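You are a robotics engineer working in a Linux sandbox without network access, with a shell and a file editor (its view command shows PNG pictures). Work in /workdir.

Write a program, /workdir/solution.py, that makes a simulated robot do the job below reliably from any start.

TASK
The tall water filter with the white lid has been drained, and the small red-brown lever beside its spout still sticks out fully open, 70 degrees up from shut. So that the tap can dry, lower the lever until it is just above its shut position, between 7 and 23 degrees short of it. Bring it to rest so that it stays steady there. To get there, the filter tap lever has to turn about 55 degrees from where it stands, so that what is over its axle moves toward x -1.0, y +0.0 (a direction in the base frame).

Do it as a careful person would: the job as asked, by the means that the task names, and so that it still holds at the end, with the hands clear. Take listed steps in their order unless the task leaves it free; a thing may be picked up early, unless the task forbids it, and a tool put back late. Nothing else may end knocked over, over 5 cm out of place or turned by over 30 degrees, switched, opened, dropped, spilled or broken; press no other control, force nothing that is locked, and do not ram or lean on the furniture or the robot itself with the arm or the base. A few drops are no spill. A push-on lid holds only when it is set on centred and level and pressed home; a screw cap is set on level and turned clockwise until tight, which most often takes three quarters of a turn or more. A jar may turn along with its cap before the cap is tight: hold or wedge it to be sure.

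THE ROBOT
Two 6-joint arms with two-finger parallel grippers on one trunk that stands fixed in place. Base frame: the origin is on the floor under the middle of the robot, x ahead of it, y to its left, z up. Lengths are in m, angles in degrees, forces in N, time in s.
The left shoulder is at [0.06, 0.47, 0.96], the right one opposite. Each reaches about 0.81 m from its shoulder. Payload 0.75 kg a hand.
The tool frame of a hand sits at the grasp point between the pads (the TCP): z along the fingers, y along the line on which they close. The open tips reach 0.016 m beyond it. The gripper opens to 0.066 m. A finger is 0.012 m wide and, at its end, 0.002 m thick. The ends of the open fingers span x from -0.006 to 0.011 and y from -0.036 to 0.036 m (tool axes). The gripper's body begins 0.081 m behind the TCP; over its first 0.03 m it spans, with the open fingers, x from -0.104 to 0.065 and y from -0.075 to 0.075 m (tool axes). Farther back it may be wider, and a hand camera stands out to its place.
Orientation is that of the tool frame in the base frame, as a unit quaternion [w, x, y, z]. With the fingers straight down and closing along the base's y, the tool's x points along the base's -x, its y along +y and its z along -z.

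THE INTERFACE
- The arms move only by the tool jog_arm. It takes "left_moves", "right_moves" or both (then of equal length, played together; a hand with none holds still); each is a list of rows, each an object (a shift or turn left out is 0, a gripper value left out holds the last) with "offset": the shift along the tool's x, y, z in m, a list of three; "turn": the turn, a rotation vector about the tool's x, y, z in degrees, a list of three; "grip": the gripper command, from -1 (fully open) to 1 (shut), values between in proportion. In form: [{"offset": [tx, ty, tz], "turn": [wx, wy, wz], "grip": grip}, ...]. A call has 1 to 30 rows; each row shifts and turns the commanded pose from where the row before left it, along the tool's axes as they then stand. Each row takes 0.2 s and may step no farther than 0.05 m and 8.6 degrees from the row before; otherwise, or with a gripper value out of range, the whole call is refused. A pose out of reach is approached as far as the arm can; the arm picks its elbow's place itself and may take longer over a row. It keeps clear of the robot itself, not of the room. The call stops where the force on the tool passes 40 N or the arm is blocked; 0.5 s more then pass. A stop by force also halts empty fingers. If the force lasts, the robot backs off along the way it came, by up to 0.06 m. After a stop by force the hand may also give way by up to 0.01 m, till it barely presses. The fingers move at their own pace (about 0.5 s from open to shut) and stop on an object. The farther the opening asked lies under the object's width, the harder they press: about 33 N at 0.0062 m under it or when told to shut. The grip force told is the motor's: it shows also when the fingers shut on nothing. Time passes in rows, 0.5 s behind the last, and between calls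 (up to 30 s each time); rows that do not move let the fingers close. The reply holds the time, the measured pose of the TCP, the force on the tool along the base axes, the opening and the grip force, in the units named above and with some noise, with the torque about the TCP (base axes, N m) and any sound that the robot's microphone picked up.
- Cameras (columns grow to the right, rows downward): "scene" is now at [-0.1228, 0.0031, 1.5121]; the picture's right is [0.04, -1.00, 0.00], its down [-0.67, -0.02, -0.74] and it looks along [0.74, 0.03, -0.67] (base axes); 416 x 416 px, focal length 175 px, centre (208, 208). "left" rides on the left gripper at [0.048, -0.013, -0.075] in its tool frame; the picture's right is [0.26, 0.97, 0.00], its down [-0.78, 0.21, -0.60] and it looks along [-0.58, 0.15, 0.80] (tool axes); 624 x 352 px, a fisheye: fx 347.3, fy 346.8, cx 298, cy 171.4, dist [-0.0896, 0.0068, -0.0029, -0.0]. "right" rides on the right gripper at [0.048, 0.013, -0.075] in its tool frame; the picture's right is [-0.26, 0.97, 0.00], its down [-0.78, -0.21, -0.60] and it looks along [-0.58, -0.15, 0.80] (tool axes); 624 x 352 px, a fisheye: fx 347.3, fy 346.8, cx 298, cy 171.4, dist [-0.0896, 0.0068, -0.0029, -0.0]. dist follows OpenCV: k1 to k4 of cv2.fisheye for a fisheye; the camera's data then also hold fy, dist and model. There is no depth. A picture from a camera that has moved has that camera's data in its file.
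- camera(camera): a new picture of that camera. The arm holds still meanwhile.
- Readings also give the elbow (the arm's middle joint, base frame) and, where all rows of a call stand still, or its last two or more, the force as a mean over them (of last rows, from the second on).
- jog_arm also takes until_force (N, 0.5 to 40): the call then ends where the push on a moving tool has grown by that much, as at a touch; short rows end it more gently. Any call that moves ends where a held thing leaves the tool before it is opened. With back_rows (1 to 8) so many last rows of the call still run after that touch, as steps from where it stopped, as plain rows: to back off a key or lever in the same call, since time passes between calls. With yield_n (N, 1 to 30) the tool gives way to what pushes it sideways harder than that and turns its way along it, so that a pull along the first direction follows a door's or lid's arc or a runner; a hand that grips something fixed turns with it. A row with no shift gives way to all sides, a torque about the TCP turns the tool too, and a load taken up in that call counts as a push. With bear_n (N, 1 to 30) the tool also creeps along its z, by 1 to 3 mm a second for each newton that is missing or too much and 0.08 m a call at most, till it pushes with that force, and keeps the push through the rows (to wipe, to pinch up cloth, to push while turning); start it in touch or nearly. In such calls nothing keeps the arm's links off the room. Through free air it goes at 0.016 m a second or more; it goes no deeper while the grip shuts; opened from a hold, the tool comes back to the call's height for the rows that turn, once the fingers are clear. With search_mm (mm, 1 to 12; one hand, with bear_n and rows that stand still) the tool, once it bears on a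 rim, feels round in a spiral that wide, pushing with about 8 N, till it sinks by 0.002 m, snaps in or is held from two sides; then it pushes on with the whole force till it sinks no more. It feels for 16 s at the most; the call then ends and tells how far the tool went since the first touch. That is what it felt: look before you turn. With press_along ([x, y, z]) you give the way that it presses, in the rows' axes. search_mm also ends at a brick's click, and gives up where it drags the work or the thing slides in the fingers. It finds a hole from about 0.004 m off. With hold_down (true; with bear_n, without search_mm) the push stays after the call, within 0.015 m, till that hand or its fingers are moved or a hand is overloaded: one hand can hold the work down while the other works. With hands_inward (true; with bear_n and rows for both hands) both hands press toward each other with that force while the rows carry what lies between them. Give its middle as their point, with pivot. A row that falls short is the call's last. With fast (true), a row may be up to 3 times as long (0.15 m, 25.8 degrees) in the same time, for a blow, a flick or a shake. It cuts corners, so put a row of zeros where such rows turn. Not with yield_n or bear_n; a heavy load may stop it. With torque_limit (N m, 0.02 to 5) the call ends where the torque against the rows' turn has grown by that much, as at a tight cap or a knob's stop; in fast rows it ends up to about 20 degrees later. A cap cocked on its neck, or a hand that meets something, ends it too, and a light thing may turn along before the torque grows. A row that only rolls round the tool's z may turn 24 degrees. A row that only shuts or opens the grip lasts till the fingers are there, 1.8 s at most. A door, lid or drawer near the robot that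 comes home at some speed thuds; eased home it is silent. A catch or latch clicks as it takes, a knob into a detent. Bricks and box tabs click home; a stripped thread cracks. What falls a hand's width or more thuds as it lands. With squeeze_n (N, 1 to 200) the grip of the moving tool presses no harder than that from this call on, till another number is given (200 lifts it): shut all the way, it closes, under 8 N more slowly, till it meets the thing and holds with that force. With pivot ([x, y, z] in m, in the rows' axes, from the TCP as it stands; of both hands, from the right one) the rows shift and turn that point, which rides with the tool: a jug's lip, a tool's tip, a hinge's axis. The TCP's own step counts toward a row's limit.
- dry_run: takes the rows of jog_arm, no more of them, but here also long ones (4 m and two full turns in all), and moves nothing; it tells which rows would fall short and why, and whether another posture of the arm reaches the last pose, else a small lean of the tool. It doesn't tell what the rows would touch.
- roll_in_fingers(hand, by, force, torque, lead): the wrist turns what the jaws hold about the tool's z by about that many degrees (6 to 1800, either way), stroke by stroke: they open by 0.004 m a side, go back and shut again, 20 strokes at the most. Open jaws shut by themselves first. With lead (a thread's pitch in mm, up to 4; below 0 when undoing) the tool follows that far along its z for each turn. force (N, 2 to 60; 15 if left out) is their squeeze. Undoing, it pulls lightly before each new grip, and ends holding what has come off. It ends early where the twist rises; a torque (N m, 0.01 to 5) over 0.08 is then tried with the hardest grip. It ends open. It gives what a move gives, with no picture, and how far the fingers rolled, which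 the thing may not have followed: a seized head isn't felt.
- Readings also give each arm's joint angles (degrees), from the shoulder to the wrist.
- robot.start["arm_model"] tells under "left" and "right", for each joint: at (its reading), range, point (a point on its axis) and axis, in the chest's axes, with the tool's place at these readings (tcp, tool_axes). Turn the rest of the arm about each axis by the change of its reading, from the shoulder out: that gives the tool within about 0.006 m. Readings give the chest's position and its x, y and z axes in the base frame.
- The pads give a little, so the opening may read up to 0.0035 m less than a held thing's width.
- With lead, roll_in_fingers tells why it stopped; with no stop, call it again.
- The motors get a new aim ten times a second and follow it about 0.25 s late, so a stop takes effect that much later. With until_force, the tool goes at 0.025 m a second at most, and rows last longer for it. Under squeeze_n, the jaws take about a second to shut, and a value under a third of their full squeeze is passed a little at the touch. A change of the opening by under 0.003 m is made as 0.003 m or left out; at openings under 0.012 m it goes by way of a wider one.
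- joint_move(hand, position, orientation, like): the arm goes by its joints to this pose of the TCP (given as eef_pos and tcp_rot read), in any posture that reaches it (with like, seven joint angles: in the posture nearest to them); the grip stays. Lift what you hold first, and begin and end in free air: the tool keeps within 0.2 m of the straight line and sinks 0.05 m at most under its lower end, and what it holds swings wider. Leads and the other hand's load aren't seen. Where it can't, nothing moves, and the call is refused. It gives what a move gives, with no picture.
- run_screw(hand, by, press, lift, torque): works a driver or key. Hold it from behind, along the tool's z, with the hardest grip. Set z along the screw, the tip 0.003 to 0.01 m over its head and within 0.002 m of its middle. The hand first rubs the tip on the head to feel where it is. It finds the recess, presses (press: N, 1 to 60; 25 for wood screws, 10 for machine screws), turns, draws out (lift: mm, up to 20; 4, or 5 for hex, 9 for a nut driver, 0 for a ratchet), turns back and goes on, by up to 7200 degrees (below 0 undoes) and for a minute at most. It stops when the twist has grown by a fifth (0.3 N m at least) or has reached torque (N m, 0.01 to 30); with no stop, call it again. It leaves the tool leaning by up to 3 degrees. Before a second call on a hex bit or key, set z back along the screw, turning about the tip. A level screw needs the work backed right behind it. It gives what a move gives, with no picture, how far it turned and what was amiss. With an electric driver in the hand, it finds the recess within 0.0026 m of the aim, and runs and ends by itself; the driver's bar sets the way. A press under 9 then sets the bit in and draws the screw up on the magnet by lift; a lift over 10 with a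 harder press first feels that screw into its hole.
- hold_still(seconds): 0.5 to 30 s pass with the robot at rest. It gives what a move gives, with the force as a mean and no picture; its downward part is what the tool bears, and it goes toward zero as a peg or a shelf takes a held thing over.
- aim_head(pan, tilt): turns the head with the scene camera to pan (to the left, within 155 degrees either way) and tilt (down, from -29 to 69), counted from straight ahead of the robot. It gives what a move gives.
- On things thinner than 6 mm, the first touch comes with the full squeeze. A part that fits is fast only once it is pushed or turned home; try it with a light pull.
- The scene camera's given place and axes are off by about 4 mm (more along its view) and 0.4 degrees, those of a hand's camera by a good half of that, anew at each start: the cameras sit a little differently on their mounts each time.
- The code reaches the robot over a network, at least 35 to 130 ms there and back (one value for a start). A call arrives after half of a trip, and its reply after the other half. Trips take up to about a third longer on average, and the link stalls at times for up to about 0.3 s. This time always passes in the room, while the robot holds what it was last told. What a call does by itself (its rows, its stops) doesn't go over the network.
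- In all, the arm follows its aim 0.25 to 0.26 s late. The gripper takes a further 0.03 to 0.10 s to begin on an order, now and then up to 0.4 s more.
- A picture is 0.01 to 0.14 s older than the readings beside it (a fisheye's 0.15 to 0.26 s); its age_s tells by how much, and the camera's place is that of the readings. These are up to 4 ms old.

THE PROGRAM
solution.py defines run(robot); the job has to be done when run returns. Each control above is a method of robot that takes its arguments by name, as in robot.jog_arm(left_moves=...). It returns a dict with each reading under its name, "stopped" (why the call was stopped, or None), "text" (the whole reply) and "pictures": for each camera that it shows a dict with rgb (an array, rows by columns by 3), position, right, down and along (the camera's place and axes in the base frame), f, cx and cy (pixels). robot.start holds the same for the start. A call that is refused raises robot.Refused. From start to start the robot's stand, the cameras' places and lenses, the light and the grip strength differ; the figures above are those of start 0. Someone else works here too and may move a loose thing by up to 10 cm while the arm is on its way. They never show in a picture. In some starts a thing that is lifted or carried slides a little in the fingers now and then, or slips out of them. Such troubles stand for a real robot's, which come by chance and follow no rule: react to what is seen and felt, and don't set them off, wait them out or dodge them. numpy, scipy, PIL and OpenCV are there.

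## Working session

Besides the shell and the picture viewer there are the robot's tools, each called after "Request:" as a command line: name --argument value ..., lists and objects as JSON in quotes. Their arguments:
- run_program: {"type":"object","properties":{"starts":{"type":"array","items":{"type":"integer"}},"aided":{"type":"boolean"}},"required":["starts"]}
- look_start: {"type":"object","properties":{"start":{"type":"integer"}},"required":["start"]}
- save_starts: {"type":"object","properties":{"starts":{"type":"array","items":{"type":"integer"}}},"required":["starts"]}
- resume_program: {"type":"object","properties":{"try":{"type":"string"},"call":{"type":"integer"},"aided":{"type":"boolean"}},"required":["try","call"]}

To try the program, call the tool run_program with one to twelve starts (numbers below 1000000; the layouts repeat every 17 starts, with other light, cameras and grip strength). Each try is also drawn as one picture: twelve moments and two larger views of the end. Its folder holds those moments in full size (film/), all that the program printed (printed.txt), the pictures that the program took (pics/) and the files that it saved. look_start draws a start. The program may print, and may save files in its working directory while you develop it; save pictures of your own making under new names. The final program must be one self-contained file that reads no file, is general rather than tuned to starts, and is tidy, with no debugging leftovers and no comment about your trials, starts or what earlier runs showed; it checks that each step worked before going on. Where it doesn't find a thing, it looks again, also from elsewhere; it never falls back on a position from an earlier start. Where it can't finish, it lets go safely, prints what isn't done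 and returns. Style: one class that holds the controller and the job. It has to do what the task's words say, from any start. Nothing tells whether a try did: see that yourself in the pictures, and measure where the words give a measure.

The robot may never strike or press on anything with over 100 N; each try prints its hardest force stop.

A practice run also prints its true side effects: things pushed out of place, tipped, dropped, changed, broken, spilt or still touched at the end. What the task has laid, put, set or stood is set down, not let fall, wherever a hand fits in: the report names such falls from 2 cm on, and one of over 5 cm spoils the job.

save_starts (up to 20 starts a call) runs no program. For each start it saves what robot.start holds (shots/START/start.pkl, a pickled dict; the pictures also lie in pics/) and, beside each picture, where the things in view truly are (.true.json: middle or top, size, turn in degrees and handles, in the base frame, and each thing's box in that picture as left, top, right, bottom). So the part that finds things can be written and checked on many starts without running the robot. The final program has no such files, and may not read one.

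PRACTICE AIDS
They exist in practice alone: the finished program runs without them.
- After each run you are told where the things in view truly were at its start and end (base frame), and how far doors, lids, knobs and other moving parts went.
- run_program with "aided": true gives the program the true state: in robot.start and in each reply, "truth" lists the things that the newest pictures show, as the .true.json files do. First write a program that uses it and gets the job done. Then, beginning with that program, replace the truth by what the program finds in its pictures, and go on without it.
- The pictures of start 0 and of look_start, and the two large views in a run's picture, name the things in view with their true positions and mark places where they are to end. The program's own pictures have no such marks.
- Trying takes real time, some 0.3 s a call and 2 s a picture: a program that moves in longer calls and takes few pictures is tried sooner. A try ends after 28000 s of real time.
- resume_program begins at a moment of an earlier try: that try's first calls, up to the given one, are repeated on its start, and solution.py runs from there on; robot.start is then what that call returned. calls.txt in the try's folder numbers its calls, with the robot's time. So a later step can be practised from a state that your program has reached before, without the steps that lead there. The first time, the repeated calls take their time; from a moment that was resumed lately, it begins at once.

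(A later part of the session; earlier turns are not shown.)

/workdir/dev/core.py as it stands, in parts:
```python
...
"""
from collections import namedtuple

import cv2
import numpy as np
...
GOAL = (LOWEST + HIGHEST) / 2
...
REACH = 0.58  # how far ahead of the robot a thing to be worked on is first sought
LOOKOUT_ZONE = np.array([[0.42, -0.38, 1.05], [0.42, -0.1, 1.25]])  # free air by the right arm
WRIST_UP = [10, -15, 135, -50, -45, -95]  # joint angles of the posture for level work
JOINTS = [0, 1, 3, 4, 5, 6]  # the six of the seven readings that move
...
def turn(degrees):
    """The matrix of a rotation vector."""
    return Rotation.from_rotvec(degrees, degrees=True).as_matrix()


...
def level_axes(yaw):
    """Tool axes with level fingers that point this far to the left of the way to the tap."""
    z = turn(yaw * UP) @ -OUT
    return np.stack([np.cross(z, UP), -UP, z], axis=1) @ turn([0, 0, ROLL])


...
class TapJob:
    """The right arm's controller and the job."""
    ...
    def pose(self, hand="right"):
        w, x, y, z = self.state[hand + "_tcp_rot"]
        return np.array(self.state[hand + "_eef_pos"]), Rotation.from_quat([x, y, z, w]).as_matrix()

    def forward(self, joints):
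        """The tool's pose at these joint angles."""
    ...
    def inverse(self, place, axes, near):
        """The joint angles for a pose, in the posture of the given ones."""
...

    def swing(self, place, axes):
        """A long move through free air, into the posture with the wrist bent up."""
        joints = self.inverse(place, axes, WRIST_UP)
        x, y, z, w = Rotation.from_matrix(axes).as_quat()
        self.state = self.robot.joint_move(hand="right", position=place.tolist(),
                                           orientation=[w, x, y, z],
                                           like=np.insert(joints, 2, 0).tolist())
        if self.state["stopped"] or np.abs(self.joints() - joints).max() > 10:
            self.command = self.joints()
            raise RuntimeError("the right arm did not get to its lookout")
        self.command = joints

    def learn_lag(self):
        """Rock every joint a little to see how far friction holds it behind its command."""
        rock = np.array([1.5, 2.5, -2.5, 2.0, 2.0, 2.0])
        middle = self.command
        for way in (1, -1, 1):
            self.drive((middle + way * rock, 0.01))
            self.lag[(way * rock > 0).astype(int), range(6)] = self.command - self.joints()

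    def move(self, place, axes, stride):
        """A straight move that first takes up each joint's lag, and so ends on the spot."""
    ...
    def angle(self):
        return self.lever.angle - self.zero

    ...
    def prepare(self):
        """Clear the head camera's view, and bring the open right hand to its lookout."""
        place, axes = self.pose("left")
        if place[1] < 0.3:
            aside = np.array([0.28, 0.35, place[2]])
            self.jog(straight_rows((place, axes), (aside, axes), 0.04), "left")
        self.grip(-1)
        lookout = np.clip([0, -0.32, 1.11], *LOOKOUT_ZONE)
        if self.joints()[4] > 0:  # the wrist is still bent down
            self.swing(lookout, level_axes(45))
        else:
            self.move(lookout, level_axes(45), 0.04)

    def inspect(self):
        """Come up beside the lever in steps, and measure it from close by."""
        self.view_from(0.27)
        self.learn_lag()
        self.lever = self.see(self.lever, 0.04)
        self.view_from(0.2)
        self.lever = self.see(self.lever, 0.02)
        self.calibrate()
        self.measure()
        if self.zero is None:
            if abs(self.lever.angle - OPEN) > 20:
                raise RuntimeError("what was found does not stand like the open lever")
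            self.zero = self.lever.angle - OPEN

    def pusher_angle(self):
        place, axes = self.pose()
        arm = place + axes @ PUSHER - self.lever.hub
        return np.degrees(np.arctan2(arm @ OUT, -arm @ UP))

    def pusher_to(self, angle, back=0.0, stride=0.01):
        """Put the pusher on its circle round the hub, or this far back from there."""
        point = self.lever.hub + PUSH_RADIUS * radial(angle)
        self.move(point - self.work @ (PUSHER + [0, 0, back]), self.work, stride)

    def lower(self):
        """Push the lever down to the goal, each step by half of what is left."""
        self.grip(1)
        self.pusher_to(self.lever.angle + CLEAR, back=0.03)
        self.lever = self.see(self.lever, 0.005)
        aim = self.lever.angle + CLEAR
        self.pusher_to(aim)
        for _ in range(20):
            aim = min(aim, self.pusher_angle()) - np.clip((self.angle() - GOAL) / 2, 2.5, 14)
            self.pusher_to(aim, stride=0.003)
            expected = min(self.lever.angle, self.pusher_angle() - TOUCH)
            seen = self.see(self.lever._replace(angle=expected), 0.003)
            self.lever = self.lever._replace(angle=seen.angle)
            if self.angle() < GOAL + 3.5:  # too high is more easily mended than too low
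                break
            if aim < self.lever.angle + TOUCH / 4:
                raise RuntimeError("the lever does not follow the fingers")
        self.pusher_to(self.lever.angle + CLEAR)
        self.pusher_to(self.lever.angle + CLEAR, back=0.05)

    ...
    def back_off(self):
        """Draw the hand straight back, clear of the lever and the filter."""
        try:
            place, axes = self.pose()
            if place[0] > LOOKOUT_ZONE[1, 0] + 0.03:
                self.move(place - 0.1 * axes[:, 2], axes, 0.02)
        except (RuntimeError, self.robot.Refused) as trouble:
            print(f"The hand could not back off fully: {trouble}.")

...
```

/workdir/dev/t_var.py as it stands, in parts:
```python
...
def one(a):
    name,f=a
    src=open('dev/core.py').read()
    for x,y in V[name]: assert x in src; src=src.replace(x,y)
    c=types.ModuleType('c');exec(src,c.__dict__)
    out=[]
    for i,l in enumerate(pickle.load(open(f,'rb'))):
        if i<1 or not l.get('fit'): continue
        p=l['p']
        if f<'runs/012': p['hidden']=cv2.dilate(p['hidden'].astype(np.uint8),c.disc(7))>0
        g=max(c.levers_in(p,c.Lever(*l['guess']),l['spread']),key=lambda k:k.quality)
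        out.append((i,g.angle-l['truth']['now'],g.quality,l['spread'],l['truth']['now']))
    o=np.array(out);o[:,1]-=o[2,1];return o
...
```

Request:
run_program --starts '[1003,9147,11183]' --aided true

```text
start 1003: the program ran to its end; ended at 53 s after 40 calls; force stops 0; side effects: none; picture: runs/015_start1003/film.png
truly, at the start (base frame, m): filter tap lever middle [0.564, -0.048, 1.055], turned to 70.0 degrees (shut 0.0, open 70.0)
truly, at the end (base frame, m): filter tap lever middle [0.575, -0.048, 1.043], turned to 13.0 degrees (shut 0.0, open 70.0); water filter tank middle [0.717, -0.022, 1.055], turned -90.0 degrees; filter top tank middle [0.715, -0.022, 1.216], turned -90.0 degrees; filter lid middle [0.715, -0.023, 1.314], turned -90.0 degrees; slim vase middle [0.727, 0.115, 1.09], turned -90.0 degrees; glass cake stand middle [0.864, -0.335, 0.977], turned -90.0 degrees; crumb brush middle [0.883, -0.345, 1.049], turned -1.0 degrees; bin lid middle [0.441, -0.397, 0.664], turned to -0.0 degrees (shut 0.0, open 100.0)
truly, parts that move: filter tap lever turns from 0 (shut) to 70 (open) degrees: 70 at the start, 13 to 70 on the way, 13 at the end; bin lid turns from 0 (shut) to 100 (open) degrees: -0 at the start, -0 to -0 on the way, -0 at the end
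swing from [49.5, 4.7, 0.0, 65.1, 0.0, 110.8, 49.4] [0.2965, -0.1938, 1.158] [0.2834, 0.3514, 1.156]
Backing off: it found no way there; nothing moved.
swing from [49.5, 4.7, 0.0, 65.1, 0.0, 110.8, 49.4] [0.2965, -0.1938, 1.158] [0.2834, 0.3514, 1.156]
found [ 0.561 -0.043  1.078] 73 0.84
 1 t17 hub [ 567.  -57. 1084.] fit 74.1 ang - true 70.0 q 0.96 pusher 90 r 41 y -164
 2 t19 hub [ 567.  -56. 1080.] fit 74.0 ang - true 70.0 q 0.93 pusher 92 r 43 y -104
 3 t21 hub [ 564.  -56. 1073.] fit 74.8 ang - true 70.0 q 0.94 pusher 82 r 34 y -67
 4 t25 hub [ 566.  -54. 1071.] fit 75.4 ang 70.5 true 70.0 q 0.91 pusher 109 r 49 y -28
     aim 104.9 at 99.7 [ 0.2  0.1  1.9  1.7 -0.7 -2.3] [ 0.2 -2.1  0.2  0.5 -0.6 -0.4]
 5 t29 hub [ 567.  -55. 1068.] fit 74.7 ang 69.9 true 68.0 q 0.82 pusher 100 r 37 y 0
     aim 85.7 at 82.5 [ 0.2  0.8  1.2  2.3 -1.2 -3.2] [ 0.1 -0.3 -0.   0.2 -0.6  0.1]
 6 t32 hub [ 568.  -56. 1068.] fit 62.9 ang 58.1 true 55.9 q 0.79 pusher 83 r 38 y 0
     aim 68.5 at 69.5 [-0.3  1.3 -0.3  1.  -1.2 -1. ] [-0.2 -0.3 -0.8  0.3 -0.5 -0.3]
 7 t34 hub [ 568.  -58. 1069.] fit 52.3 ang 47.5 true 45.2 q 0.73 pusher 70 r 36 y -0
     aim 54.5 at 56.5 [-0.4  1.3 -0.5  0.3 -1.  -1. ] [-0.  -0.3 -0.8  0.3 -0.1 -0.1]
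 8 t36 hub [ 568.  -58. 1070.] fit 41.5 ang 36.7 true 34.7 q 0.69 pusher 57 r 36 y -1
     aim 43.7 at 44.8 [-0.2  1.2 -0.9 -0.4 -0.2  0.2] [-0.1 -0.3 -0.8  0.5 -0.2 -0.2]
 9 t39 hub [ 568.  -59. 1073.] fit 26.1 ang 21.3 true 21.2 q 0.66 pusher 45 r 37 y 1
     aim 40.5 at 41.0 [-0.1  0.4 -0.4  0.1  0.  -0.3] [-0.1 -0.4 -0.7  0.5  0.2  0. ]
10 t41 hub [ 568.  -57. 1071.] fit 25.0 ang 20.2 true 16.9 q 0.69 pusher 41 r 37 y 0
     aim 37.9 at 37.6 [-0.1  0.3 -0.2 -0.2 -0.   0.6] [-0.1 -0.4 -0.7  0.6 -0.3  0. ]
11 t43 hub [ 567.  -59. 1069.] fit 19.6 ang 14.7 true 13.4 q 0.62 pusher 38 r 37 y 0
12 t50 hub [ 565.  -57. 1073.] fit 17.7 ang 12.9 true 13.0 q 0.94 pusher 83 r 33 y -68
Done: the lever rests 13 degrees short of shut.

start 9147: the program ran to its end; ended at 51 s after 35 calls; force stops 0; side effects: none; picture: runs/015_start9147/film.png
truly, at the start (base frame, m): filter tap lever middle [0.564, 0.052, 1.055], turned to 70.0 degrees (shut 0.0, open 70.0)
truly, at the end (base frame, m): filter tap lever middle [0.575, 0.052, 1.043], turned to 13.0 degrees (shut 0.0, open 70.0); water filter tank middle [0.717, 0.078, 1.055], turned -90.0 degrees; filter top tank middle [0.715, 0.078, 1.216], turned -90.0 degrees; filter lid middle [0.715, 0.077, 1.314], turned -90.0 degrees; slim vase middle [0.727, 0.215, 1.09], turned -90.0 degrees; glass cake stand middle [0.864, -0.235, 0.977], turned -90.0 degrees; crumb brush middle [0.883, -0.245, 1.049], turned -1.0 degrees; bin lid middle [0.441, -0.297, 0.664], turned to -0.0 degrees (shut 0.0, open 100.0)
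truly, parts that move: filter tap lever turns from 0 (shut) to 70 (open) degrees: 70 at the start, 13 to 70 on the way, 13 at the end; bin lid turns from 0 (shut) to 100 (open) degrees: -0 at the start, -0 to -0 on the way, -0 at the end
swing from [60.6, 29.4, 0.0, 27.3, 0.0, 124.2, 60.6] [0.2789, -0.0805, 1.1572] [0.2836, 0.3472, 1.1543]
found [0.595 0.04  1.066] 73 0.88
 1 t17 hub [ 585.   40. 1062.] fit 73.7 ang - true 70.0 q 0.83 pusher 90 r 66 y -155
 2 t20 hub [ 584.   43. 1062.] fit 73.5 ang - true 70.0 q 0.74 pusher 87 r 53 y -101
 3 t22 hub [ 583.   44. 1058.] fit 73.2 ang - true 70.0 q 0.85 pusher 80 r 46 y -61
 4 t26 hub [ 585.   46. 1057.] fit 74.5 ang 71.3 true 70.0 q 0.80 pusher 107 r 52 y -25
     aim 101.3 at 104.4 [ 0.3  0.3  1.3  3.9 -2.  -3.7] [ 0.2 -0.4  0.   0.3 -0.  -0.2]
 5 t30 hub [ 584.   46. 1057.] fit 73.5 ang 70.3 true 68.6 q 0.72 pusher 104 r 37 y 0
     aim 87.3 at 89.1 [ 0.   0.6  0.9  1.6 -1.1 -1.6] [ 0.2 -0.4  0.1  0.3  0.  -0.3]
 6 t33 hub [ 586.   49. 1057.] fit 61.7 ang 58.5 true 56.2 q 0.67 pusher 89 r 37 y -0
     aim 73.3 at 73.0 [-0.1  0.9  0.4  1.7 -0.8 -2. ] [-0.2 -0.4 -0.1 -0.6 -0.1  0.6]
 7 t36 hub [ 584.   48. 1058.] fit 48.8 ang 45.6 true 44.0 q 0.73 pusher 73 r 36 y -1
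     aim 59.0 at 65.3 [-0.2  0.9 -1.  -1.1  0.2  0.8] [-0.2 -0.  -0.8  0.2 -1.  -0.2]
 8 t38 hub [ 583.   46. 1058.] fit 41.1 ang 37.9 true 36.6 q 0.79 pusher 65 r 34 y -0
     aim 47.5 at 46.1 [-0.3  1.6 -0.8 -0.2 -0.9 -0.2] [-0.3 -0.4 -0.7  0.  -0.5  0.2]
 9 t40 hub [ 581.   44. 1058.] fit 18.1 ang 14.9 true 15.1 q 0.66 pusher 46 r 37 y 1
10 t48 hub [ 583.   43. 1057.] fit 16.3 ang 13.1 true 13.0 q 0.84 pusher 88 r 44 y -62
Done: the lever rests 13 degrees short of shut.

start 11183: the program ran to its end; ended at 54 s after 41 calls; force stops 0; side effects: none; picture: runs/015_start11183/film.png
truly, at the start (base frame, m): filter tap lever middle [0.564, 0.002, 1.055], turned to 70.0 degrees (shut 0.0, open 70.0)
truly, at the end (base frame, m): filter tap lever middle [0.575, 0.002, 1.043], turned to 12.7 degrees (shut 0.0, open 70.0); water filter tank middle [0.717, 0.028, 1.055], turned -90.0 degrees; filter top tank middle [0.715, 0.028, 1.216], turned -90.0 degrees; filter lid middle [0.715, 0.027, 1.314], turned -90.0 degrees; slim vase middle [0.727, 0.165, 1.09], turned -90.0 degrees; glass cake stand middle [0.864, -0.285, 0.977], turned -90.0 degrees; crumb brush middle [0.883, -0.295, 1.049], turned -1.0 degrees; bin lid middle [0.441, -0.347, 0.664], turned to -0.0 degrees (shut 0.0, open 100.0)
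truly, parts that move: filter tap lever turns from 0 (shut) to 70 (open) degrees: 70 at the start, 12.7 to 70 on the way, 12.7 at the end; bin lid turns from 0 (shut) to 100 (open) degrees: -0 at the start, -0 to -0 on the way, -0 at the end
swing from [60.3, 23.0, 0.0, 38.2, -0.1, 119.6, 60.2] [0.2743, -0.0944, 1.1575] [0.283, 0.352, 1.1545]
found [0.578 0.009 1.062] 73 0.86
 1 t16 hub [ 589.   37. 1060.] fit 74.3 ang - true 70.0 q 0.75 pusher 89 r 67 y -155
 2 t19 hub [ 595.   34. 1057.] fit 74.2 ang - true 70.0 q 0.60 pusher 88 r 55 y -100
 3 t21 hub [ 574.   -2. 1061.] fit 73.4 ang - true 70.0 q 0.69 pusher 79 r 42 y -66
 4 t22 hub [ 574.   -4. 1062.] fit 75.2 ang - true 70.0 q 0.79 pusher 70 r 40 y -67
 5 t27 hub [ 577.   -0. 1060.] fit 76.6 ang 71.4 true 70.0 q 0.85 pusher 108 r 50 y -25
     aim 106.0 at 108.8 [ 0.3  0.1  1.1  1.6 -0.9 -2.1] [ 0.2 -0.5  0.3  0.6 -0.6 -0.4]
 6 t31 hub [ 577.   -1. 1058.] fit 76.7 ang 71.5 true 70.0 q 0.71 pusher 109 r 37 y -0
     aim 92.0 at 90.8 [ 0.2  0.8  1.2  2.6 -1.8 -2.8] [ 0.2 -0.5  0.2  0.   0.   0.2]
 7 t34 hub [ 579.    1. 1058.] fit 63.6 ang 58.4 true 56.4 q 0.80 pusher 91 r 37 y 0
     aim 76.8 at 75.0 [-0.2  1.   0.1  0.6 -0.6 -0.7] [-0.  -0.6  0.5  0.5 -0.3 -0.3]
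 8 t36 hub [ 578.   -1. 1058.] fit 51.8 ang 46.6 true 44.5 q 0.73 pusher 75 r 35 y -0
     aim 61.0 at 61.7 [-0.1  0.9  0.1  0.4 -0.8 -0.5] [-0.1 -0.3  0.1  0.6 -0.4 -0.5]
 9 t38 hub [ 577.   -4. 1060.] fit 44.8 ang 39.6 true 36.1 q 0.73 pusher 62 r 37 y -0
     aim 48.7 at 51.2 [-0.4  1.5 -1.4 -0.1 -0.9 -0.1] [-0.  -0.5 -0.4  0.6 -0.1 -0.4]
10 t40 hub [ 577.   -5. 1060.] fit 30.2 ang 25.0 true 20.0 q 0.50 pusher 51 r 33 y 0
     aim 43.7 at 45.1 [ 0.   0.2  0.2 -0.2  0.4 -0.4] [-0.1 -0.3  0.1  0.1 -0.2  0.1]
11 t42 hub [ 577.   -4. 1061.] fit 25.6 ang 20.4 true 15.9 q 0.57 pusher 45 r 37 y 0
     aim 41.1 at 43.4 [ 0.   0.3 -0.4  0.6 -0.1  0.5] [-0.3 -0.3 -0.6 -0.1 -0.5  0.4]
12 t44 hub [ 576.   -6. 1061.] fit 22.2 ang 17.0 true 12.9 q 0.52 pusher 43 r 36 y 1
13 t51 hub [ 575.   -3. 1061.] fit 18.0 ang 12.8 true 12.7 q 0.86 pusher 86 r 41 y -67
Done: the lever rests 13 degrees short of shut.
```

```bash
cd /workdir; cat > dev/t_swing.py <<'E'
import sys; sys.path.insert(0,'dev')
import core,pickle,numpy as np
from core import *
np.set_printoptions(suppress=True,precision=2,linewidth=160)
J=[]
for s in range(17):
    class R: start=pickle.load(open(f'shots/{s}/start.pkl','rb'))
    J.append(TapJob(R));print(s,J[-1].pose()[0],J[-1].command.round(),J[-1].pose('left')[0])
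for goal,yaw in (([0.42,-0.32,1.11],45),([0.42,-0.32,1.2],45),([0.42,-0.32,1.25],45),([0.42,-0.32,1.05],45),([0.42,-0.38,1.11],35)):
    out=[]
    for j in J:
        g=np.array(goal);q1=j.inverse(g,level_axes(yaw),WRIST_UP);q0=j.command;p0=j.pose()[0]
        P=np.array([j.forward(q0+(q1-q0)*t)[0] for t in np.linspace(0,1,30)])
        u=g-p0;t=np.clip((P-p0)@u/(u@u),0,1);d=np.linalg.norm(P-p0-t[:,None]*u,axis=1)
        out.append((d.max(),min(p0[2],g[2])-P[:,2].min(),P[:,0].max()))
    print(goal,yaw,q1.round());print(np.array(out).T)
E
python3 dev/t_swing.py
```

```text
0 [ 0.3  -0.19  1.16] [ 50.   7.  62.  -0. 112.  49.] [0.27 0.1  1.16]
1 [ 0.3  -0.47  1.16] [  0. -19.  91.   0. 109.  -0.] [0.3  0.19 1.16]
2 [ 0.26 -0.14  1.16] [ 60.  10.  58.   0. 113.  59.] [0.26 0.14 1.16]
3 [ 0.25 -0.14  1.16] [ 60.   9.  59.   0. 112.  60.] [0.27 0.1  1.16]
4 [ 0.27 -0.09  1.16] [ 60.  23.  37.   0. 120.  60.] [0.3  0.19 1.16]
5 [ 0.26 -0.12  1.16] [ 60.  14.  52.   0. 114.  60.] [0.26 0.13 1.16]
6 [ 0.25 -0.14  1.18] [ 59.  12.  50.   0. 119.  59.] [0.3  0.47 1.16]
7 [ 0.27 -0.11  1.16] [ 60.  19.  44.   0. 117.  60.] [0.31 0.18 1.16]
8 [ 0.28 -0.09  1.16] [ 60.  26.  34.   0. 121.  60.] [0.27 0.1  1.16]
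9 [ 0.27 -0.1   1.16] [ 60.  21.  42.   0. 118.  60.] [0.3  0.19 1.16]
10 [ 0.26 -0.13  1.16] [ 60.  12.  55.   0. 114.  59.] [0.26 0.12 1.16]
11 [ 0.28 -0.08  1.16] [ 61.  29.  29.   0. 123.  61.] [0.26 0.13 1.18]
12 [ 0.27 -0.1   1.16] [ 60.  22.  40.  -0. 119.  60.] [0.26 0.13 1.16]
13 [ 0.26 -0.13  1.16] [ 60.  13.  53.   0. 114.  60.] [0.28 0.09 1.16]
14 [ 0.27 -0.1   1.16] [ 60.  22.  39.   0. 119.  60.] [0.26 0.13 1.16]
15 [ 0.27 -0.1   1.16] [ 60.  22.  40.   0. 119.  60.] [0.28 0.09 1.16]
16 [ 0.28 -0.09  1.16] [ 61.  26.  33.   0. 122.  60.] [0.26 0.14 1.16]
[0.42, -0.32, 1.11] 45 [  2. -19. 139. -61. -51. -86.]
[[ 0.12  0.17  0.12  0.12  0.16  0.13  0.13  0.14  0.16  0.15  0.12  0.17  0.15  0.13  0.15  0.15  0.16]
 [-0.    0.   -0.   -0.    0.    0.    0.    0.   -0.    0.    0.    0.    0.    0.   -0.   -0.    0.  ]
 [ 0.53  0.5   0.53  0.53  0.56  0.54  0.53  0.55  0.56  0.55  0.53  0.57  0.55  0.53  0.55  0.55  0.56]]
[0.42, -0.32, 1.2] 45 [  2. -26. 126. -78. -44. -61.]
[[0.12 0.18 0.11 0.11 0.14 0.12 0.12 0.13 0.15 0.14 0.12 0.16 0.14 0.12 0.14 0.14 0.15]
 [0.   0.01 0.   0.   0.   0.   0.01 0.   0.   0.   0.   0.   0.   0.   0.   0.   0.  ]
 [0.53 0.49 0.52 0.52 0.55 0.53 0.53 0.54 0.55 0.54 0.53 0.56 0.55 0.53 0.55 0.55 0.55]]
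[0.42, -0.32, 1.25] 45 [  2. -27. 118. -89. -43. -46.]
[[ 0.12  0.19  0.11  0.11  0.14  0.12  0.12  0.13  0.15  0.14  0.12  0.15  0.14  0.12  0.14  0.14  0.15]
 [ 0.    0.    0.    0.   -0.    0.    0.    0.    0.    0.    0.    0.    0.    0.   -0.   -0.    0.  ]
 [ 0.53  0.49  0.52  0.52  0.55  0.53  0.52  0.54  0.55  0.54  0.53  0.56  0.54  0.53  0.55  0.54  0.55]]
[0.42, -0.32, 1.05] 45 [   2.   -9.  145.  -52.  -59. -102.]
[[0.12 0.17 0.13 0.13 0.17 0.14 0.14 0.16 0.17 0.16 0.14 0.18 0.16 0.14 0.17 0.16 0.18]
 [0.   0.   0.   0.   0.   0.   0.   0.   0.   0.   0.   0.   0.   0.   0.   0.   0.  ]
 [0.54 0.51 0.53 0.53 0.56 0.54 0.54 0.55 0.57 0.56 0.54 0.57 0.56 0.54 0.56 0.56 0.57]]
[0.42, -0.38, 1.11] 35 [ -7. -23. 143. -61. -50. -86.]
[[ 0.12  0.16  0.13  0.13  0.17  0.14  0.14  0.16  0.17  0.16  0.14  0.18  0.16  0.14  0.17  0.16  0.18]
 [ 0.   -0.   -0.    0.    0.    0.    0.   -0.   -0.   -0.    0.    0.    0.   -0.    0.   -0.   -0.  ]
 [ 0.53  0.49  0.53  0.53  0.56  0.54  0.54  0.55  0.56  0.55  0.54  0.57  0.56  0.54  0.56  0.56  0.57]]
```

```bash
cd /workdir; cat > dev/t_swing2.py <<'E'
import sys; sys.path.insert(0,'dev')
import core,pickle,numpy as np
from core import *
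np.set_printoptions(suppress=True,precision=2,linewidth=160)
class R: start=pickle.load(open('shots/0/start.pkl','rb'))
j=TapJob(R);D=j.pose()[1]
for pre,pitch in (([0.3,-0.42,1.16],0),([0.36,-0.42,1.16],0),([0.36,-0.36,1.16],0),([0.4,-0.4,1.14],30),([0.42,-0.38,1.12],45),([0.42,-0.38,1.12],60)):
  q0=j.inverse(np.array(pre),turn([0,-pitch,0])@D,[10,-15,95,0,100,10]);print(pre,pitch,q0.round())
  for goal,yaw in (([0.42,-0.32,1.11],45),([0.42,-0.38,1.11],35),([0.42,-0.38,1.11],45)):
        g=np.array(goal);q1=j.inverse(g,level_axes(yaw),WRIST_UP);p0=np.array(pre)
        P=np.array([j.forward(q0+(q1-q0)*t)[0] for t in np.linspace(0,1,30)])
        u=g-p0;t=np.clip((P-p0)@u/(u@u),0,1);d=np.linalg.norm(P-p0-t[:,None]*u,axis=1)
        print('    ',goal,yaw,q1.round(),np.array([d.max(),min(p0[2],g[2])-P[:,2].min(),P[:,0].max(),P[:,1].max()]))
E
python3 dev/t_swing2.py
```

```text
[0.3, -0.42, 1.16] 0 [ 12. -18.  90.  -1. 109.  12.]
     [0.42, -0.32, 1.11] 45 [  2. -19. 139. -61. -51. -86.] [ 0.16 -0.    0.5  -0.32]
     [0.42, -0.38, 1.11] 35 [ -7. -23. 143. -61. -50. -86.] [ 0.14  0.    0.49 -0.38]
     [0.42, -0.38, 1.11] 45 [-13. -17. 138. -72. -63. -80.] [ 0.17  0.    0.51 -0.38]
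[0.36, -0.42, 1.16] 0 [ 10.  -7.  79.  -1. 109.   9.]
     [0.42, -0.32, 1.11] 45 [  2. -19. 139. -61. -51. -86.] [ 0.16 -0.    0.52 -0.32]
     [0.42, -0.38, 1.11] 35 [ -7. -23. 143. -61. -50. -86.] [ 0.16  0.    0.51 -0.38]
     [0.42, -0.38, 1.11] 45 [-13. -17. 138. -72. -63. -80.] [ 0.19  0.    0.53 -0.38]
[0.36, -0.36, 1.16] 0 [ 20.  -4.  76.  -0. 109.  20.]
     [0.42, -0.32, 1.11] 45 [  2. -19. 139. -61. -51. -86.] [ 0.15 -0.    0.53 -0.32]
     [0.42, -0.38, 1.11] 35 [ -7. -23. 143. -61. -50. -86.] [ 0.13  0.    0.52 -0.36]
     [0.42, -0.38, 1.11] 45 [-13. -17. 138. -72. -63. -80.] [ 0.17  0.    0.54 -0.36]
[0.4, -0.4, 1.14] 30 [ 17. -20. 100.  -9.  72.  17.]
     [0.42, -0.32, 1.11] 45 [  2. -19. 139. -61. -51. -86.] [ 0.1  -0.    0.5  -0.32]
     [0.42, -0.38, 1.11] 35 [ -7. -23. 143. -61. -50. -86.] [ 0.11  0.    0.49 -0.38]
     [0.42, -0.38, 1.11] 45 [-13. -17. 138. -72. -63. -80.] [ 0.13  0.    0.51 -0.38]
[0.42, -0.38, 1.12] 45 [ 23. -23. 112. -21.  50.  30.]
     [0.42, -0.32, 1.11] 45 [  2. -19. 139. -61. -51. -86.] [ 0.06 -0.    0.48 -0.32]
     [0.42, -0.38, 1.11] 35 [ -7. -23. 143. -61. -50. -86.] [ 0.07  0.    0.48 -0.38]
     [0.42, -0.38, 1.11] 45 [-13. -17. 138. -72. -63. -80.] [ 0.09  0.    0.49 -0.38]
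[0.42, -0.38, 1.12] 60 [ 26. -28. 124. -43.  35.  51.]
     [0.42, -0.32, 1.11] 45 [  2. -19. 139. -61. -51. -86.] [ 0.04 -0.    0.46 -0.32]
     [0.42, -0.38, 1.11] 35 [ -7. -23. 143. -61. -50. -86.] [ 0.03  0.    0.45 -0.38]
     [0.42, -0.38, 1.11] 45 [-13. -17. 138. -72. -63. -80.] [ 0.05  0.    0.47 -0.38]
```

```bash
cd /workdir; python3 - <<'E'
s=open('dev/core.py').read()
old=s[s.index('    def swing(self'):s.index('    def learn_lag')]
new='''    def swing(self, place, axes):
        """Go by the joints, through free air, into the posture with the wrist bent up."""
        joints = self.inverse(place, axes, WRIST_UP)
        x, y, z, w = Rotation.from_matrix(axes).as_quat()
        for _ in range(4):
            with suppress(self.robot.Refused):  # nothing has moved then, so it is safe to ask again
                self.state = self.robot.joint_move(hand="right", position=place.tolist(),
                                                   orientation=[w, x, y, z],
                                                   like=np.insert(joints, 2, 0).tolist())
                break
        if self.state["stopped"] or np.abs(self.joints() - joints).max() > 10:
            self.command = self.joints()
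            raise RuntimeError("the right arm did not get to its lookout")
        self.command = joints

'''
s=s.replace(old,new)
s=s.replace('from collections import namedtuple\n','from collections import namedtuple\nfrom contextlib import suppress\n')
old=s[s.index('        lookout = np.clip([0, -0.32'):s.index('    def inspect')]
new='''        if self.joints()[4] > 0:  # the wrist is still bent down: it turns over well to the side
            slanting = turn([0, -40, 0]) @ np.diag([-1, 1, -1])
            self.move(LOOKOUT + [-0.02, -0.08, 0.03], slanting, 0.04)
            self.swing(LOOKOUT, level_axes(45))
        else:
            self.move(LOOKOUT, level_axes(45), 0.04)

'''
s=s.replace(old,new)
s=s.replace('''LOOKOUT_ZONE = np.array([[0.42, -0.38, 1.05], [0.42, -0.1, 1.25]])  # free air by the right arm
''','''LOOKOUT = np.array([0.42, -0.32, 1.11])  # in the free air before the right shoulder
LOOKOUT_ZONE = LOOKOUT + [[0, -0.06, -0.06], [0, 0.22, 0.14]]
''')
s=s.replace('LOOKOUT_ZONE[1, 0] + 0.03','LOOKOUT[0] + 0.03')
old=s[s.index('            aim = min(aim, self.pusher_angle())'):s.index('            self.pusher_to(aim, stride=0.003)')]
new='''            shortfall = np.clip(self.pusher_angle() - aim, 0, 1.5)
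            step = np.clip(0.4 * (self.angle() - GOAL), 2, 12)
            aim = self.pusher_angle() - shortfall - step
'''
s=s.replace(old,new)
s=s.replace('each step by half of what is left','each step by less than half of what is left')
s=s.replace('for _ in range(20):','for _ in range(25):')
open('dev/core.py','w').write(s)
E
python3 - <<'E'
import sys; sys.path.insert(0,'/workdir/dev')
import pickle,numpy as np
from core import *
for s in range(17):
    class R: start=pickle.load(open(f'/workdir/shots/{s}/start.pkl','rb'))
    j=TapJob(R);print(j.inverse(LOOKOUT + [-0.02, -0.08, 0.03],turn([0, -40, 0]) @ np.diag([-1, 1, -1]),j.command).round(),end=' ')
E
awk 'length>100' dev/core.py; cp dev/core.py solution.py
```

```text
[ 18. -25. 108. -14.  59.  21.] [ 18. -25. 108. -14.  59.  21.] [ 18. -25. 108. -14.  59.  21.] [ 18. -25. 108. -14.  59.  21.] [ 18. -25. 108. -14.  59.  21.] [ 18. -25. 108. -14.  59.  21.] [ 18. -25. 108. -14.  59.  21.] [ 18. -25. 108. -14.  59.  21.] [ 18. -25. 108. -14.  59.  21.] [ 18. -25. 108. -14.  59.  21.] [ 18. -25. 108. -14.  59.  21.] [ 18. -25. 108. -14.  59.  21.] [ 18. -25. 108. -14.  59.  21.] [ 18. -25. 108. -14.  59.  21.] [ 18. -25. 108. -14.  59.  21.] [ 18. -25. 108. -14.  59.  21.] [ 18. -25. 108. -14.  59.  21.] 
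```

Request:
run_program --starts '[20009,21013,22017,23021,24025,25029,26033,27037,28041,29045,30049,31053]'

```text
start 20009: the program ran to its end; ended at 66 s after 45 calls; force stops 0; side effects: none; picture: runs/016_start20009/film.png
truly, at the start (base frame, m): filter tap lever middle [0.564, -0.048, 1.055], turned to 70.0 degrees (shut 0.0, open 70.0)
truly, at the end (base frame, m): filter tap lever middle [0.575, -0.048, 1.043], turned to 14.5 degrees (shut 0.0, open 70.0); water filter tank middle [0.717, -0.022, 1.055], turned -90.0 degrees; filter top tank middle [0.715, -0.022, 1.216], turned -90.0 degrees; filter lid middle [0.715, -0.023, 1.314], turned -90.0 degrees; slim vase middle [0.727, 0.115, 1.09], turned -90.0 degrees; glass cake stand middle [0.864, -0.335, 0.977], turned -90.0 degrees; bin lid middle [0.441, -0.397, 0.664], turned to -0.0 degrees (shut 0.0, open 100.0); crumb brush middle [0.883, -0.345, 1.049], turned -1.0 degrees
truly, parts that move: filter tap lever turns from 0 (shut) to 70 (open) degrees: 70 at the start, 14.5 to 70 on the way, 14.5 at the end; bin lid turns from 0 (shut) to 100 (open) degrees: -0 at the start, -0 to -0 on the way, -0 at the end
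Done: the lever rests 17 degrees short of shut.

start 21013: the program ran to its end; ended at 60 s after 45 calls; force stops 0; side effects: none; picture: runs/016_start21013/film.png
truly, at the start (base frame, m): filter tap lever middle [0.564, 0.052, 1.055], turned to 70.0 degrees (shut 0.0, open 70.0)
truly, at the end (base frame, m): filter tap lever middle [0.575, 0.052, 1.043], turned to 14.8 degrees (shut 0.0, open 70.0); water filter tank middle [0.717, 0.078, 1.055], turned -90.0 degrees; filter top tank middle [0.715, 0.078, 1.216], turned -90.0 degrees; filter lid middle [0.715, 0.077, 1.314], turned -90.0 degrees; slim vase middle [0.727, 0.215, 1.09], turned -90.0 degrees; glass cake stand middle [0.864, -0.235, 0.977], turned -90.0 degrees; bin lid middle [0.441, -0.297, 0.664], turned to -0.0 degrees (shut 0.0, open 100.0); crumb brush middle [0.883, -0.245, 1.049], turned -1.0 degrees
truly, parts that move: filter tap lever turns from 0 (shut) to 70 (open) degrees: 70 at the start, 14.8 to 70 on the way, 14.8 at the end; bin lid turns from 0 (shut) to 100 (open) degrees: -0 at the start, -0 to -0 on the way, -0 at the end
Done: the lever rests 15 degrees short of shut.

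start 22017: the program ran to its end; ended at 61 s after 47 calls; force stops 0; side effects: none; picture: runs/016_start22017/film.png
truly, at the start (base frame, m): filter tap lever middle [0.564, 0.002, 1.055], turned to 70.0 degrees (shut 0.0, open 70.0)
truly, at the end (base frame, m): filter tap lever middle [0.575, 0.002, 1.043], turned to 11.4 degrees (shut 0.0, open 70.0); water filter tank middle [0.717, 0.028, 1.055], turned -90.0 degrees; filter top tank middle [0.715, 0.028, 1.216], turned -90.0 degrees; filter lid middle [0.715, 0.027, 1.314], turned -90.0 degrees; slim vase middle [0.727, 0.165, 1.09], turned -90.0 degrees; glass cake stand middle [0.864, -0.285, 0.977], turned -90.0 degrees; crumb brush middle [0.883, -0.295, 1.049], turned -1.0 degrees; bin lid middle [0.441, -0.347, 0.664], turned to -0.0 degrees (shut 0.0, open 100.0)
truly, parts that move: filter tap lever turns from 0 (shut) to 70 (open) degrees: 70 at the start, 11.4 to 70 on the way, 11.4 at the end; bin lid turns from 0 (shut) to 100 (open) degrees: -0 at the start, -0 to -0 on the way, -0 at the end
Done: the lever rests 14 degrees short of shut.

start 23021: the program ran to its end; ended at 63 s after 44 calls; force stops 0; side effects: none; picture: runs/016_start23021/film.png
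truly, at the start (base frame, m): filter tap lever middle [0.564, -0.048, 1.055], turned to 70.0 degrees (shut 0.0, open 70.0)
truly, at the end (base frame, m): filter tap lever middle [0.574, -0.048, 1.043], turned to 15.6 degrees (shut 0.0, open 70.0); water filter tank middle [0.717, -0.022, 1.055], turned -90.0 degrees; filter top tank middle [0.715, -0.022, 1.216], turned -90.0 degrees; filter lid middle [0.715, -0.023, 1.314], turned -90.0 degrees; slim vase middle [0.727, 0.115, 1.09], turned -90.0 degrees; glass cake stand middle [0.864, -0.335, 0.977], turned -90.0 degrees; bin lid middle [0.441, -0.397, 0.664], turned to -0.0 degrees (shut 0.0, open 100.0); crumb brush middle [0.883, -0.345, 1.049], turned -1.0 degrees
truly, parts that move: filter tap lever turns from 0 (shut) to 70 (open) degrees: 70 at the start, 15.6 to 70 on the way, 15.6 at the end; bin lid turns from 0 (shut) to 100 (open) degrees: -0 at the start, -0 to -0 on the way, -0 at the end
Done: the lever rests 16 degrees short of shut.

start 24025: the program ran to its end; ended at 71 s after 51 calls; force stops 0; side effects: none; picture: runs/016_start24025/film.png
truly, at the start (base frame, m): filter tap lever middle [0.564, 0.052, 1.055], turned to 70.0 degrees (shut 0.0, open 70.0); slim vase middle [0.727, 0.215, 1.09], turned -90.0 degrees; filter lid middle [0.715, 0.077, 1.314], turned -90.0 degrees
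truly, at the end (base frame, m): filter tap lever middle [0.575, 0.052, 1.043], turned to 13.6 degrees (shut 0.0, open 70.0); water filter tank middle [0.717, 0.078, 1.055], turned -90.0 degrees; filter top tank middle [0.715, 0.078, 1.216], turned -90.0 degrees; filter lid middle [0.715, 0.077, 1.314], turned -90.0 degrees; slim vase middle [0.727, 0.215, 1.09], turned -90.0 degrees; glass cake stand middle [0.864, -0.235, 0.977], turned -90.0 degrees; bin lid middle [0.441, -0.297, 0.664], turned to -0.0 degrees (shut 0.0, open 100.0); crumb brush middle [0.883, -0.245, 1.049], turned -1.0 degrees
truly, parts that move: filter tap lever turns from 0 (shut) to 70 (open) degrees: 70 at the start, 13.6 to 70 on the way, 13.6 at the end; bin lid turns from 0 (shut) to 100 (open) degrees: -0 at the start, -0 to -0 on the way, -0 at the end
Done: the lever rests 16 degrees short of shut.

start 25029: the program ran to its end; ended at 67 s after 47 calls; force stops 0; side effects: none; picture: runs/016_start25029/film.png
truly, at the start (base frame, m): filter tap lever middle [0.564, 0.002, 1.055], turned to 70.0 degrees (shut 0.0, open 70.0)
truly, at the end (base frame, m): filter tap lever middle [0.575, 0.002, 1.043], turned to 14.0 degrees (shut 0.0, open 70.0); water filter tank middle [0.717, 0.028, 1.055], turned -90.0 degrees; filter top tank middle [0.715, 0.028, 1.216], turned -90.0 degrees; filter lid middle [0.715, 0.027, 1.314], turned -90.0 degrees; slim vase middle [0.727, 0.165, 1.09], turned -90.0 degrees; glass cake stand middle [0.864, -0.285, 0.977], turned -90.0 degrees; bin lid middle [0.441, -0.347, 0.664], turned to -0.0 degrees (shut 0.0, open 100.0); crumb brush middle [0.883, -0.295, 1.049], turned -1.0 degrees
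truly, parts that move: filter tap lever turns from 0 (shut) to 70 (open) degrees: 70 at the start, 14 to 70 on the way, 14 at the end; bin lid turns from 0 (shut) to 100 (open) degrees: -0 at the start, -0 to -0 on the way, -0 at the end
Done: the lever rests 14 degrees short of shut.

start 26033: the program ran to its end; ended at 61 s after 43 calls; force stops 0; side effects: none; picture: runs/016_start26033/film.png
truly, at the start (base frame, m): filter tap lever middle [0.564, -0.048, 1.055], turned to 70.0 degrees (shut 0.0, open 70.0)
truly, at the end (base frame, m): filter tap lever middle [0.574, -0.048, 1.043], turned to 15.2 degrees (shut 0.0, open 70.0); water filter tank middle [0.717, -0.022, 1.055], turned -90.0 degrees; filter top tank middle [0.715, -0.022, 1.216], turned -90.0 degrees; filter lid middle [0.715, -0.023, 1.314], turned -90.0 degrees; slim vase middle [0.727, 0.115, 1.09], turned -90.0 degrees; glass cake stand middle [0.864, -0.335, 0.977], turned -90.0 degrees; bin lid middle [0.441, -0.397, 0.664], turned to -0.0 degrees (shut 0.0, open 100.0); crumb brush middle [0.883, -0.345, 1.049], turned -1.0 degrees
truly, parts that move: filter tap lever turns from 0 (shut) to 70 (open) degrees: 70 at the start, 15.2 to 70 on the way, 15.2 at the end; bin lid turns from 0 (shut) to 100 (open) degrees: -0 at the start, -0 to -0 on the way, -0 at the end
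Done: the lever rests 17 degrees short of shut.

start 27037: the program ran to its end; ended at 62 s after 45 calls; force stops 0; side effects: none; picture: runs/016_start27037/film.png
truly, at the start (base frame, m): filter tap lever middle [0.564, 0.052, 1.055], turned to 70.0 degrees (shut 0.0, open 70.0); slim vase middle [0.727, 0.215, 1.09], turned -90.0 degrees
truly, at the end (base frame, m): filter tap lever middle [0.575, 0.052, 1.043], turned to 13.1 degrees (shut 0.0, open 70.0); water filter tank middle [0.717, 0.078, 1.055], turned -90.0 degrees; filter top tank middle [0.715, 0.078, 1.216], turned -90.0 degrees; filter lid middle [0.715, 0.077, 1.314], turned -90.0 degrees; slim vase middle [0.727, 0.215, 1.09], turned -90.0 degrees; glass cake stand middle [0.864, -0.235, 0.977], turned -90.0 degrees; bin lid middle [0.441, -0.297, 0.664], turned to -0.0 degrees (shut 0.0, open 100.0); crumb brush middle [0.883, -0.245, 1.049], turned -1.0 degrees
truly, parts that move: filter tap lever turns from 0 (shut) to 70 (open) degrees: 70 at the start, 13.1 to 70 on the way, 13.1 at the end; bin lid turns from 0 (shut) to 100 (open) degrees: -0 at the start, -0 to -0 on the way, -0 at the end
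Done: the lever rests 15 degrees short of shut.

start 28041: the program ran to its end; ended at 61 s after 45 calls; force stops 0; side effects: none; picture: runs/016_start28041/film.png
truly, at the start (base frame, m): filter tap lever middle [0.564, 0.002, 1.055], turned to 70.0 degrees (shut 0.0, open 70.0)
truly, at the end (base frame, m): filter tap lever middle [0.575, 0.002, 1.043], turned to 14.3 degrees (shut 0.0, open 70.0); water filter tank middle [0.717, 0.028, 1.055], turned -90.0 degrees; filter top tank middle [0.715, 0.028, 1.216], turned -90.0 degrees; filter lid middle [0.715, 0.027, 1.314], turned -90.0 degrees; slim vase middle [0.727, 0.165, 1.09], turned -90.0 degrees; glass cake stand middle [0.864, -0.285, 0.977], turned -90.0 degrees; bin lid middle [0.441, -0.347, 0.664], turned to -0.0 degrees (shut 0.0, open 100.0); crumb brush middle [0.883, -0.295, 1.049], turned -1.0 degrees
truly, parts that move: filter tap lever turns from 0 (shut) to 70 (open) degrees: 70 at the start, 14.3 to 70 on the way, 14.3 at the end; bin lid turns from 0 (shut) to 100 (open) degrees: -0 at the start, -0 to -0 on the way, -0 at the end
Done: the lever rests 15 degrees short of shut.

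start 29045: the program ran to its end; ended at 61 s after 45 calls; force stops 0; side effects: none; picture: runs/016_start29045/film.png
truly, at the start (base frame, m): filter tap lever middle [0.564, 0.052, 1.055], turned to 70.0 degrees (shut 0.0, open 70.0)
truly, at the end (base frame, m): filter tap lever middle [0.575, 0.052, 1.043], turned to 13.6 degrees (shut 0.0, open 70.0); water filter tank middle [0.717, 0.078, 1.055], turned -90.0 degrees; filter top tank middle [0.715, 0.078, 1.216], turned -90.0 degrees; filter lid middle [0.715, 0.077, 1.314], turned -90.0 degrees; slim vase middle [0.727, 0.215, 1.09], turned -90.0 degrees; glass cake stand middle [0.864, -0.235, 0.977], turned -90.0 degrees; bin lid middle [0.441, -0.297, 0.664], turned to -0.0 degrees (shut 0.0, open 100.0); crumb brush middle [0.883, -0.245, 1.049], turned -1.0 degrees
truly, parts that move: filter tap lever turns from 0 (shut) to 70 (open) degrees: 70 at the start, 13.6 to 70 on the way, 13.6 at the end; bin lid turns from 0 (shut) to 100 (open) degrees: -0 at the start, -0 to -0 on the way, -0 at the end
Done: the lever rests 15 degrees short of shut.

start 30049: the program ran to its end; ended at 66 s after 45 calls; force stops 0; side effects: none; picture: runs/016_start30049/film.png
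truly, at the start (base frame, m): filter tap lever middle [0.564, 0.002, 1.055], turned to 70.0 degrees (shut 0.0, open 70.0)
truly, at the end (base frame, m): filter tap lever middle [0.574, 0.002, 1.043], turned to 15.8 degrees (shut 0.0, open 70.0); water filter tank middle [0.717, 0.028, 1.055], turned -90.0 degrees; filter top tank middle [0.715, 0.028, 1.216], turned -90.0 degrees; filter lid middle [0.715, 0.027, 1.314], turned -90.0 degrees; slim vase middle [0.727, 0.165, 1.09], turned -90.0 degrees; glass cake stand middle [0.864, -0.285, 0.977], turned -90.0 degrees; bin lid middle [0.441, -0.347, 0.664], turned to -0.0 degrees (shut 0.0, open 100.0); crumb brush middle [0.883, -0.295, 1.049], turned -1.0 degrees
truly, parts that move: filter tap lever turns from 0 (shut) to 70 (open) degrees: 70 at the start, 15.8 to 70 on the way, 15.8 at the end; bin lid turns from 0 (shut) to 100 (open) degrees: -0 at the start, -0 to -0 on the way, -0 at the end
Done: the lever rests 18 degrees short of shut.

start 31053: the program ran to its end; ended at 61 s after 43 calls; force stops 0; side effects: none; picture: runs/016_start31053/film.png
truly, at the start (base frame, m): filter tap lever middle [0.564, 0.052, 1.055], turned to 70.0 degrees (shut 0.0, open 70.0); slim vase middle [0.727, 0.215, 1.09], turned -90.0 degrees; filter lid middle [0.715, 0.077, 1.314], turned -90.0 degrees
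truly, at the end (base frame, m): filter tap lever middle [0.575, 0.052, 1.043], turned to 13.8 degrees (shut 0.0, open 70.0); water filter tank middle [0.717, 0.078, 1.055], turned -90.0 degrees; filter top tank middle [0.715, 0.078, 1.216], turned -90.0 degrees; filter lid middle [0.715, 0.077, 1.314], turned -90.0 degrees; slim vase middle [0.727, 0.215, 1.09], turned -90.0 degrees; glass cake stand middle [0.864, -0.235, 0.977], turned -90.0 degrees; bin lid middle [0.441, -0.297, 0.664], turned to -0.0 degrees (shut 0.0, open 100.0); crumb brush middle [0.883, -0.245, 1.049], turned -1.0 degrees
truly, parts that move: filter tap lever turns from 0 (shut) to 70 (open) degrees: 70 at the start, 13.8 to 70 on the way, 13.8 at the end; bin lid turns from 0 (shut) to 100 (open) degrees: -0 at the start, -0 to -0 on the way, -0 at the end
Done: the lever rests 14 degrees short of shut.
```

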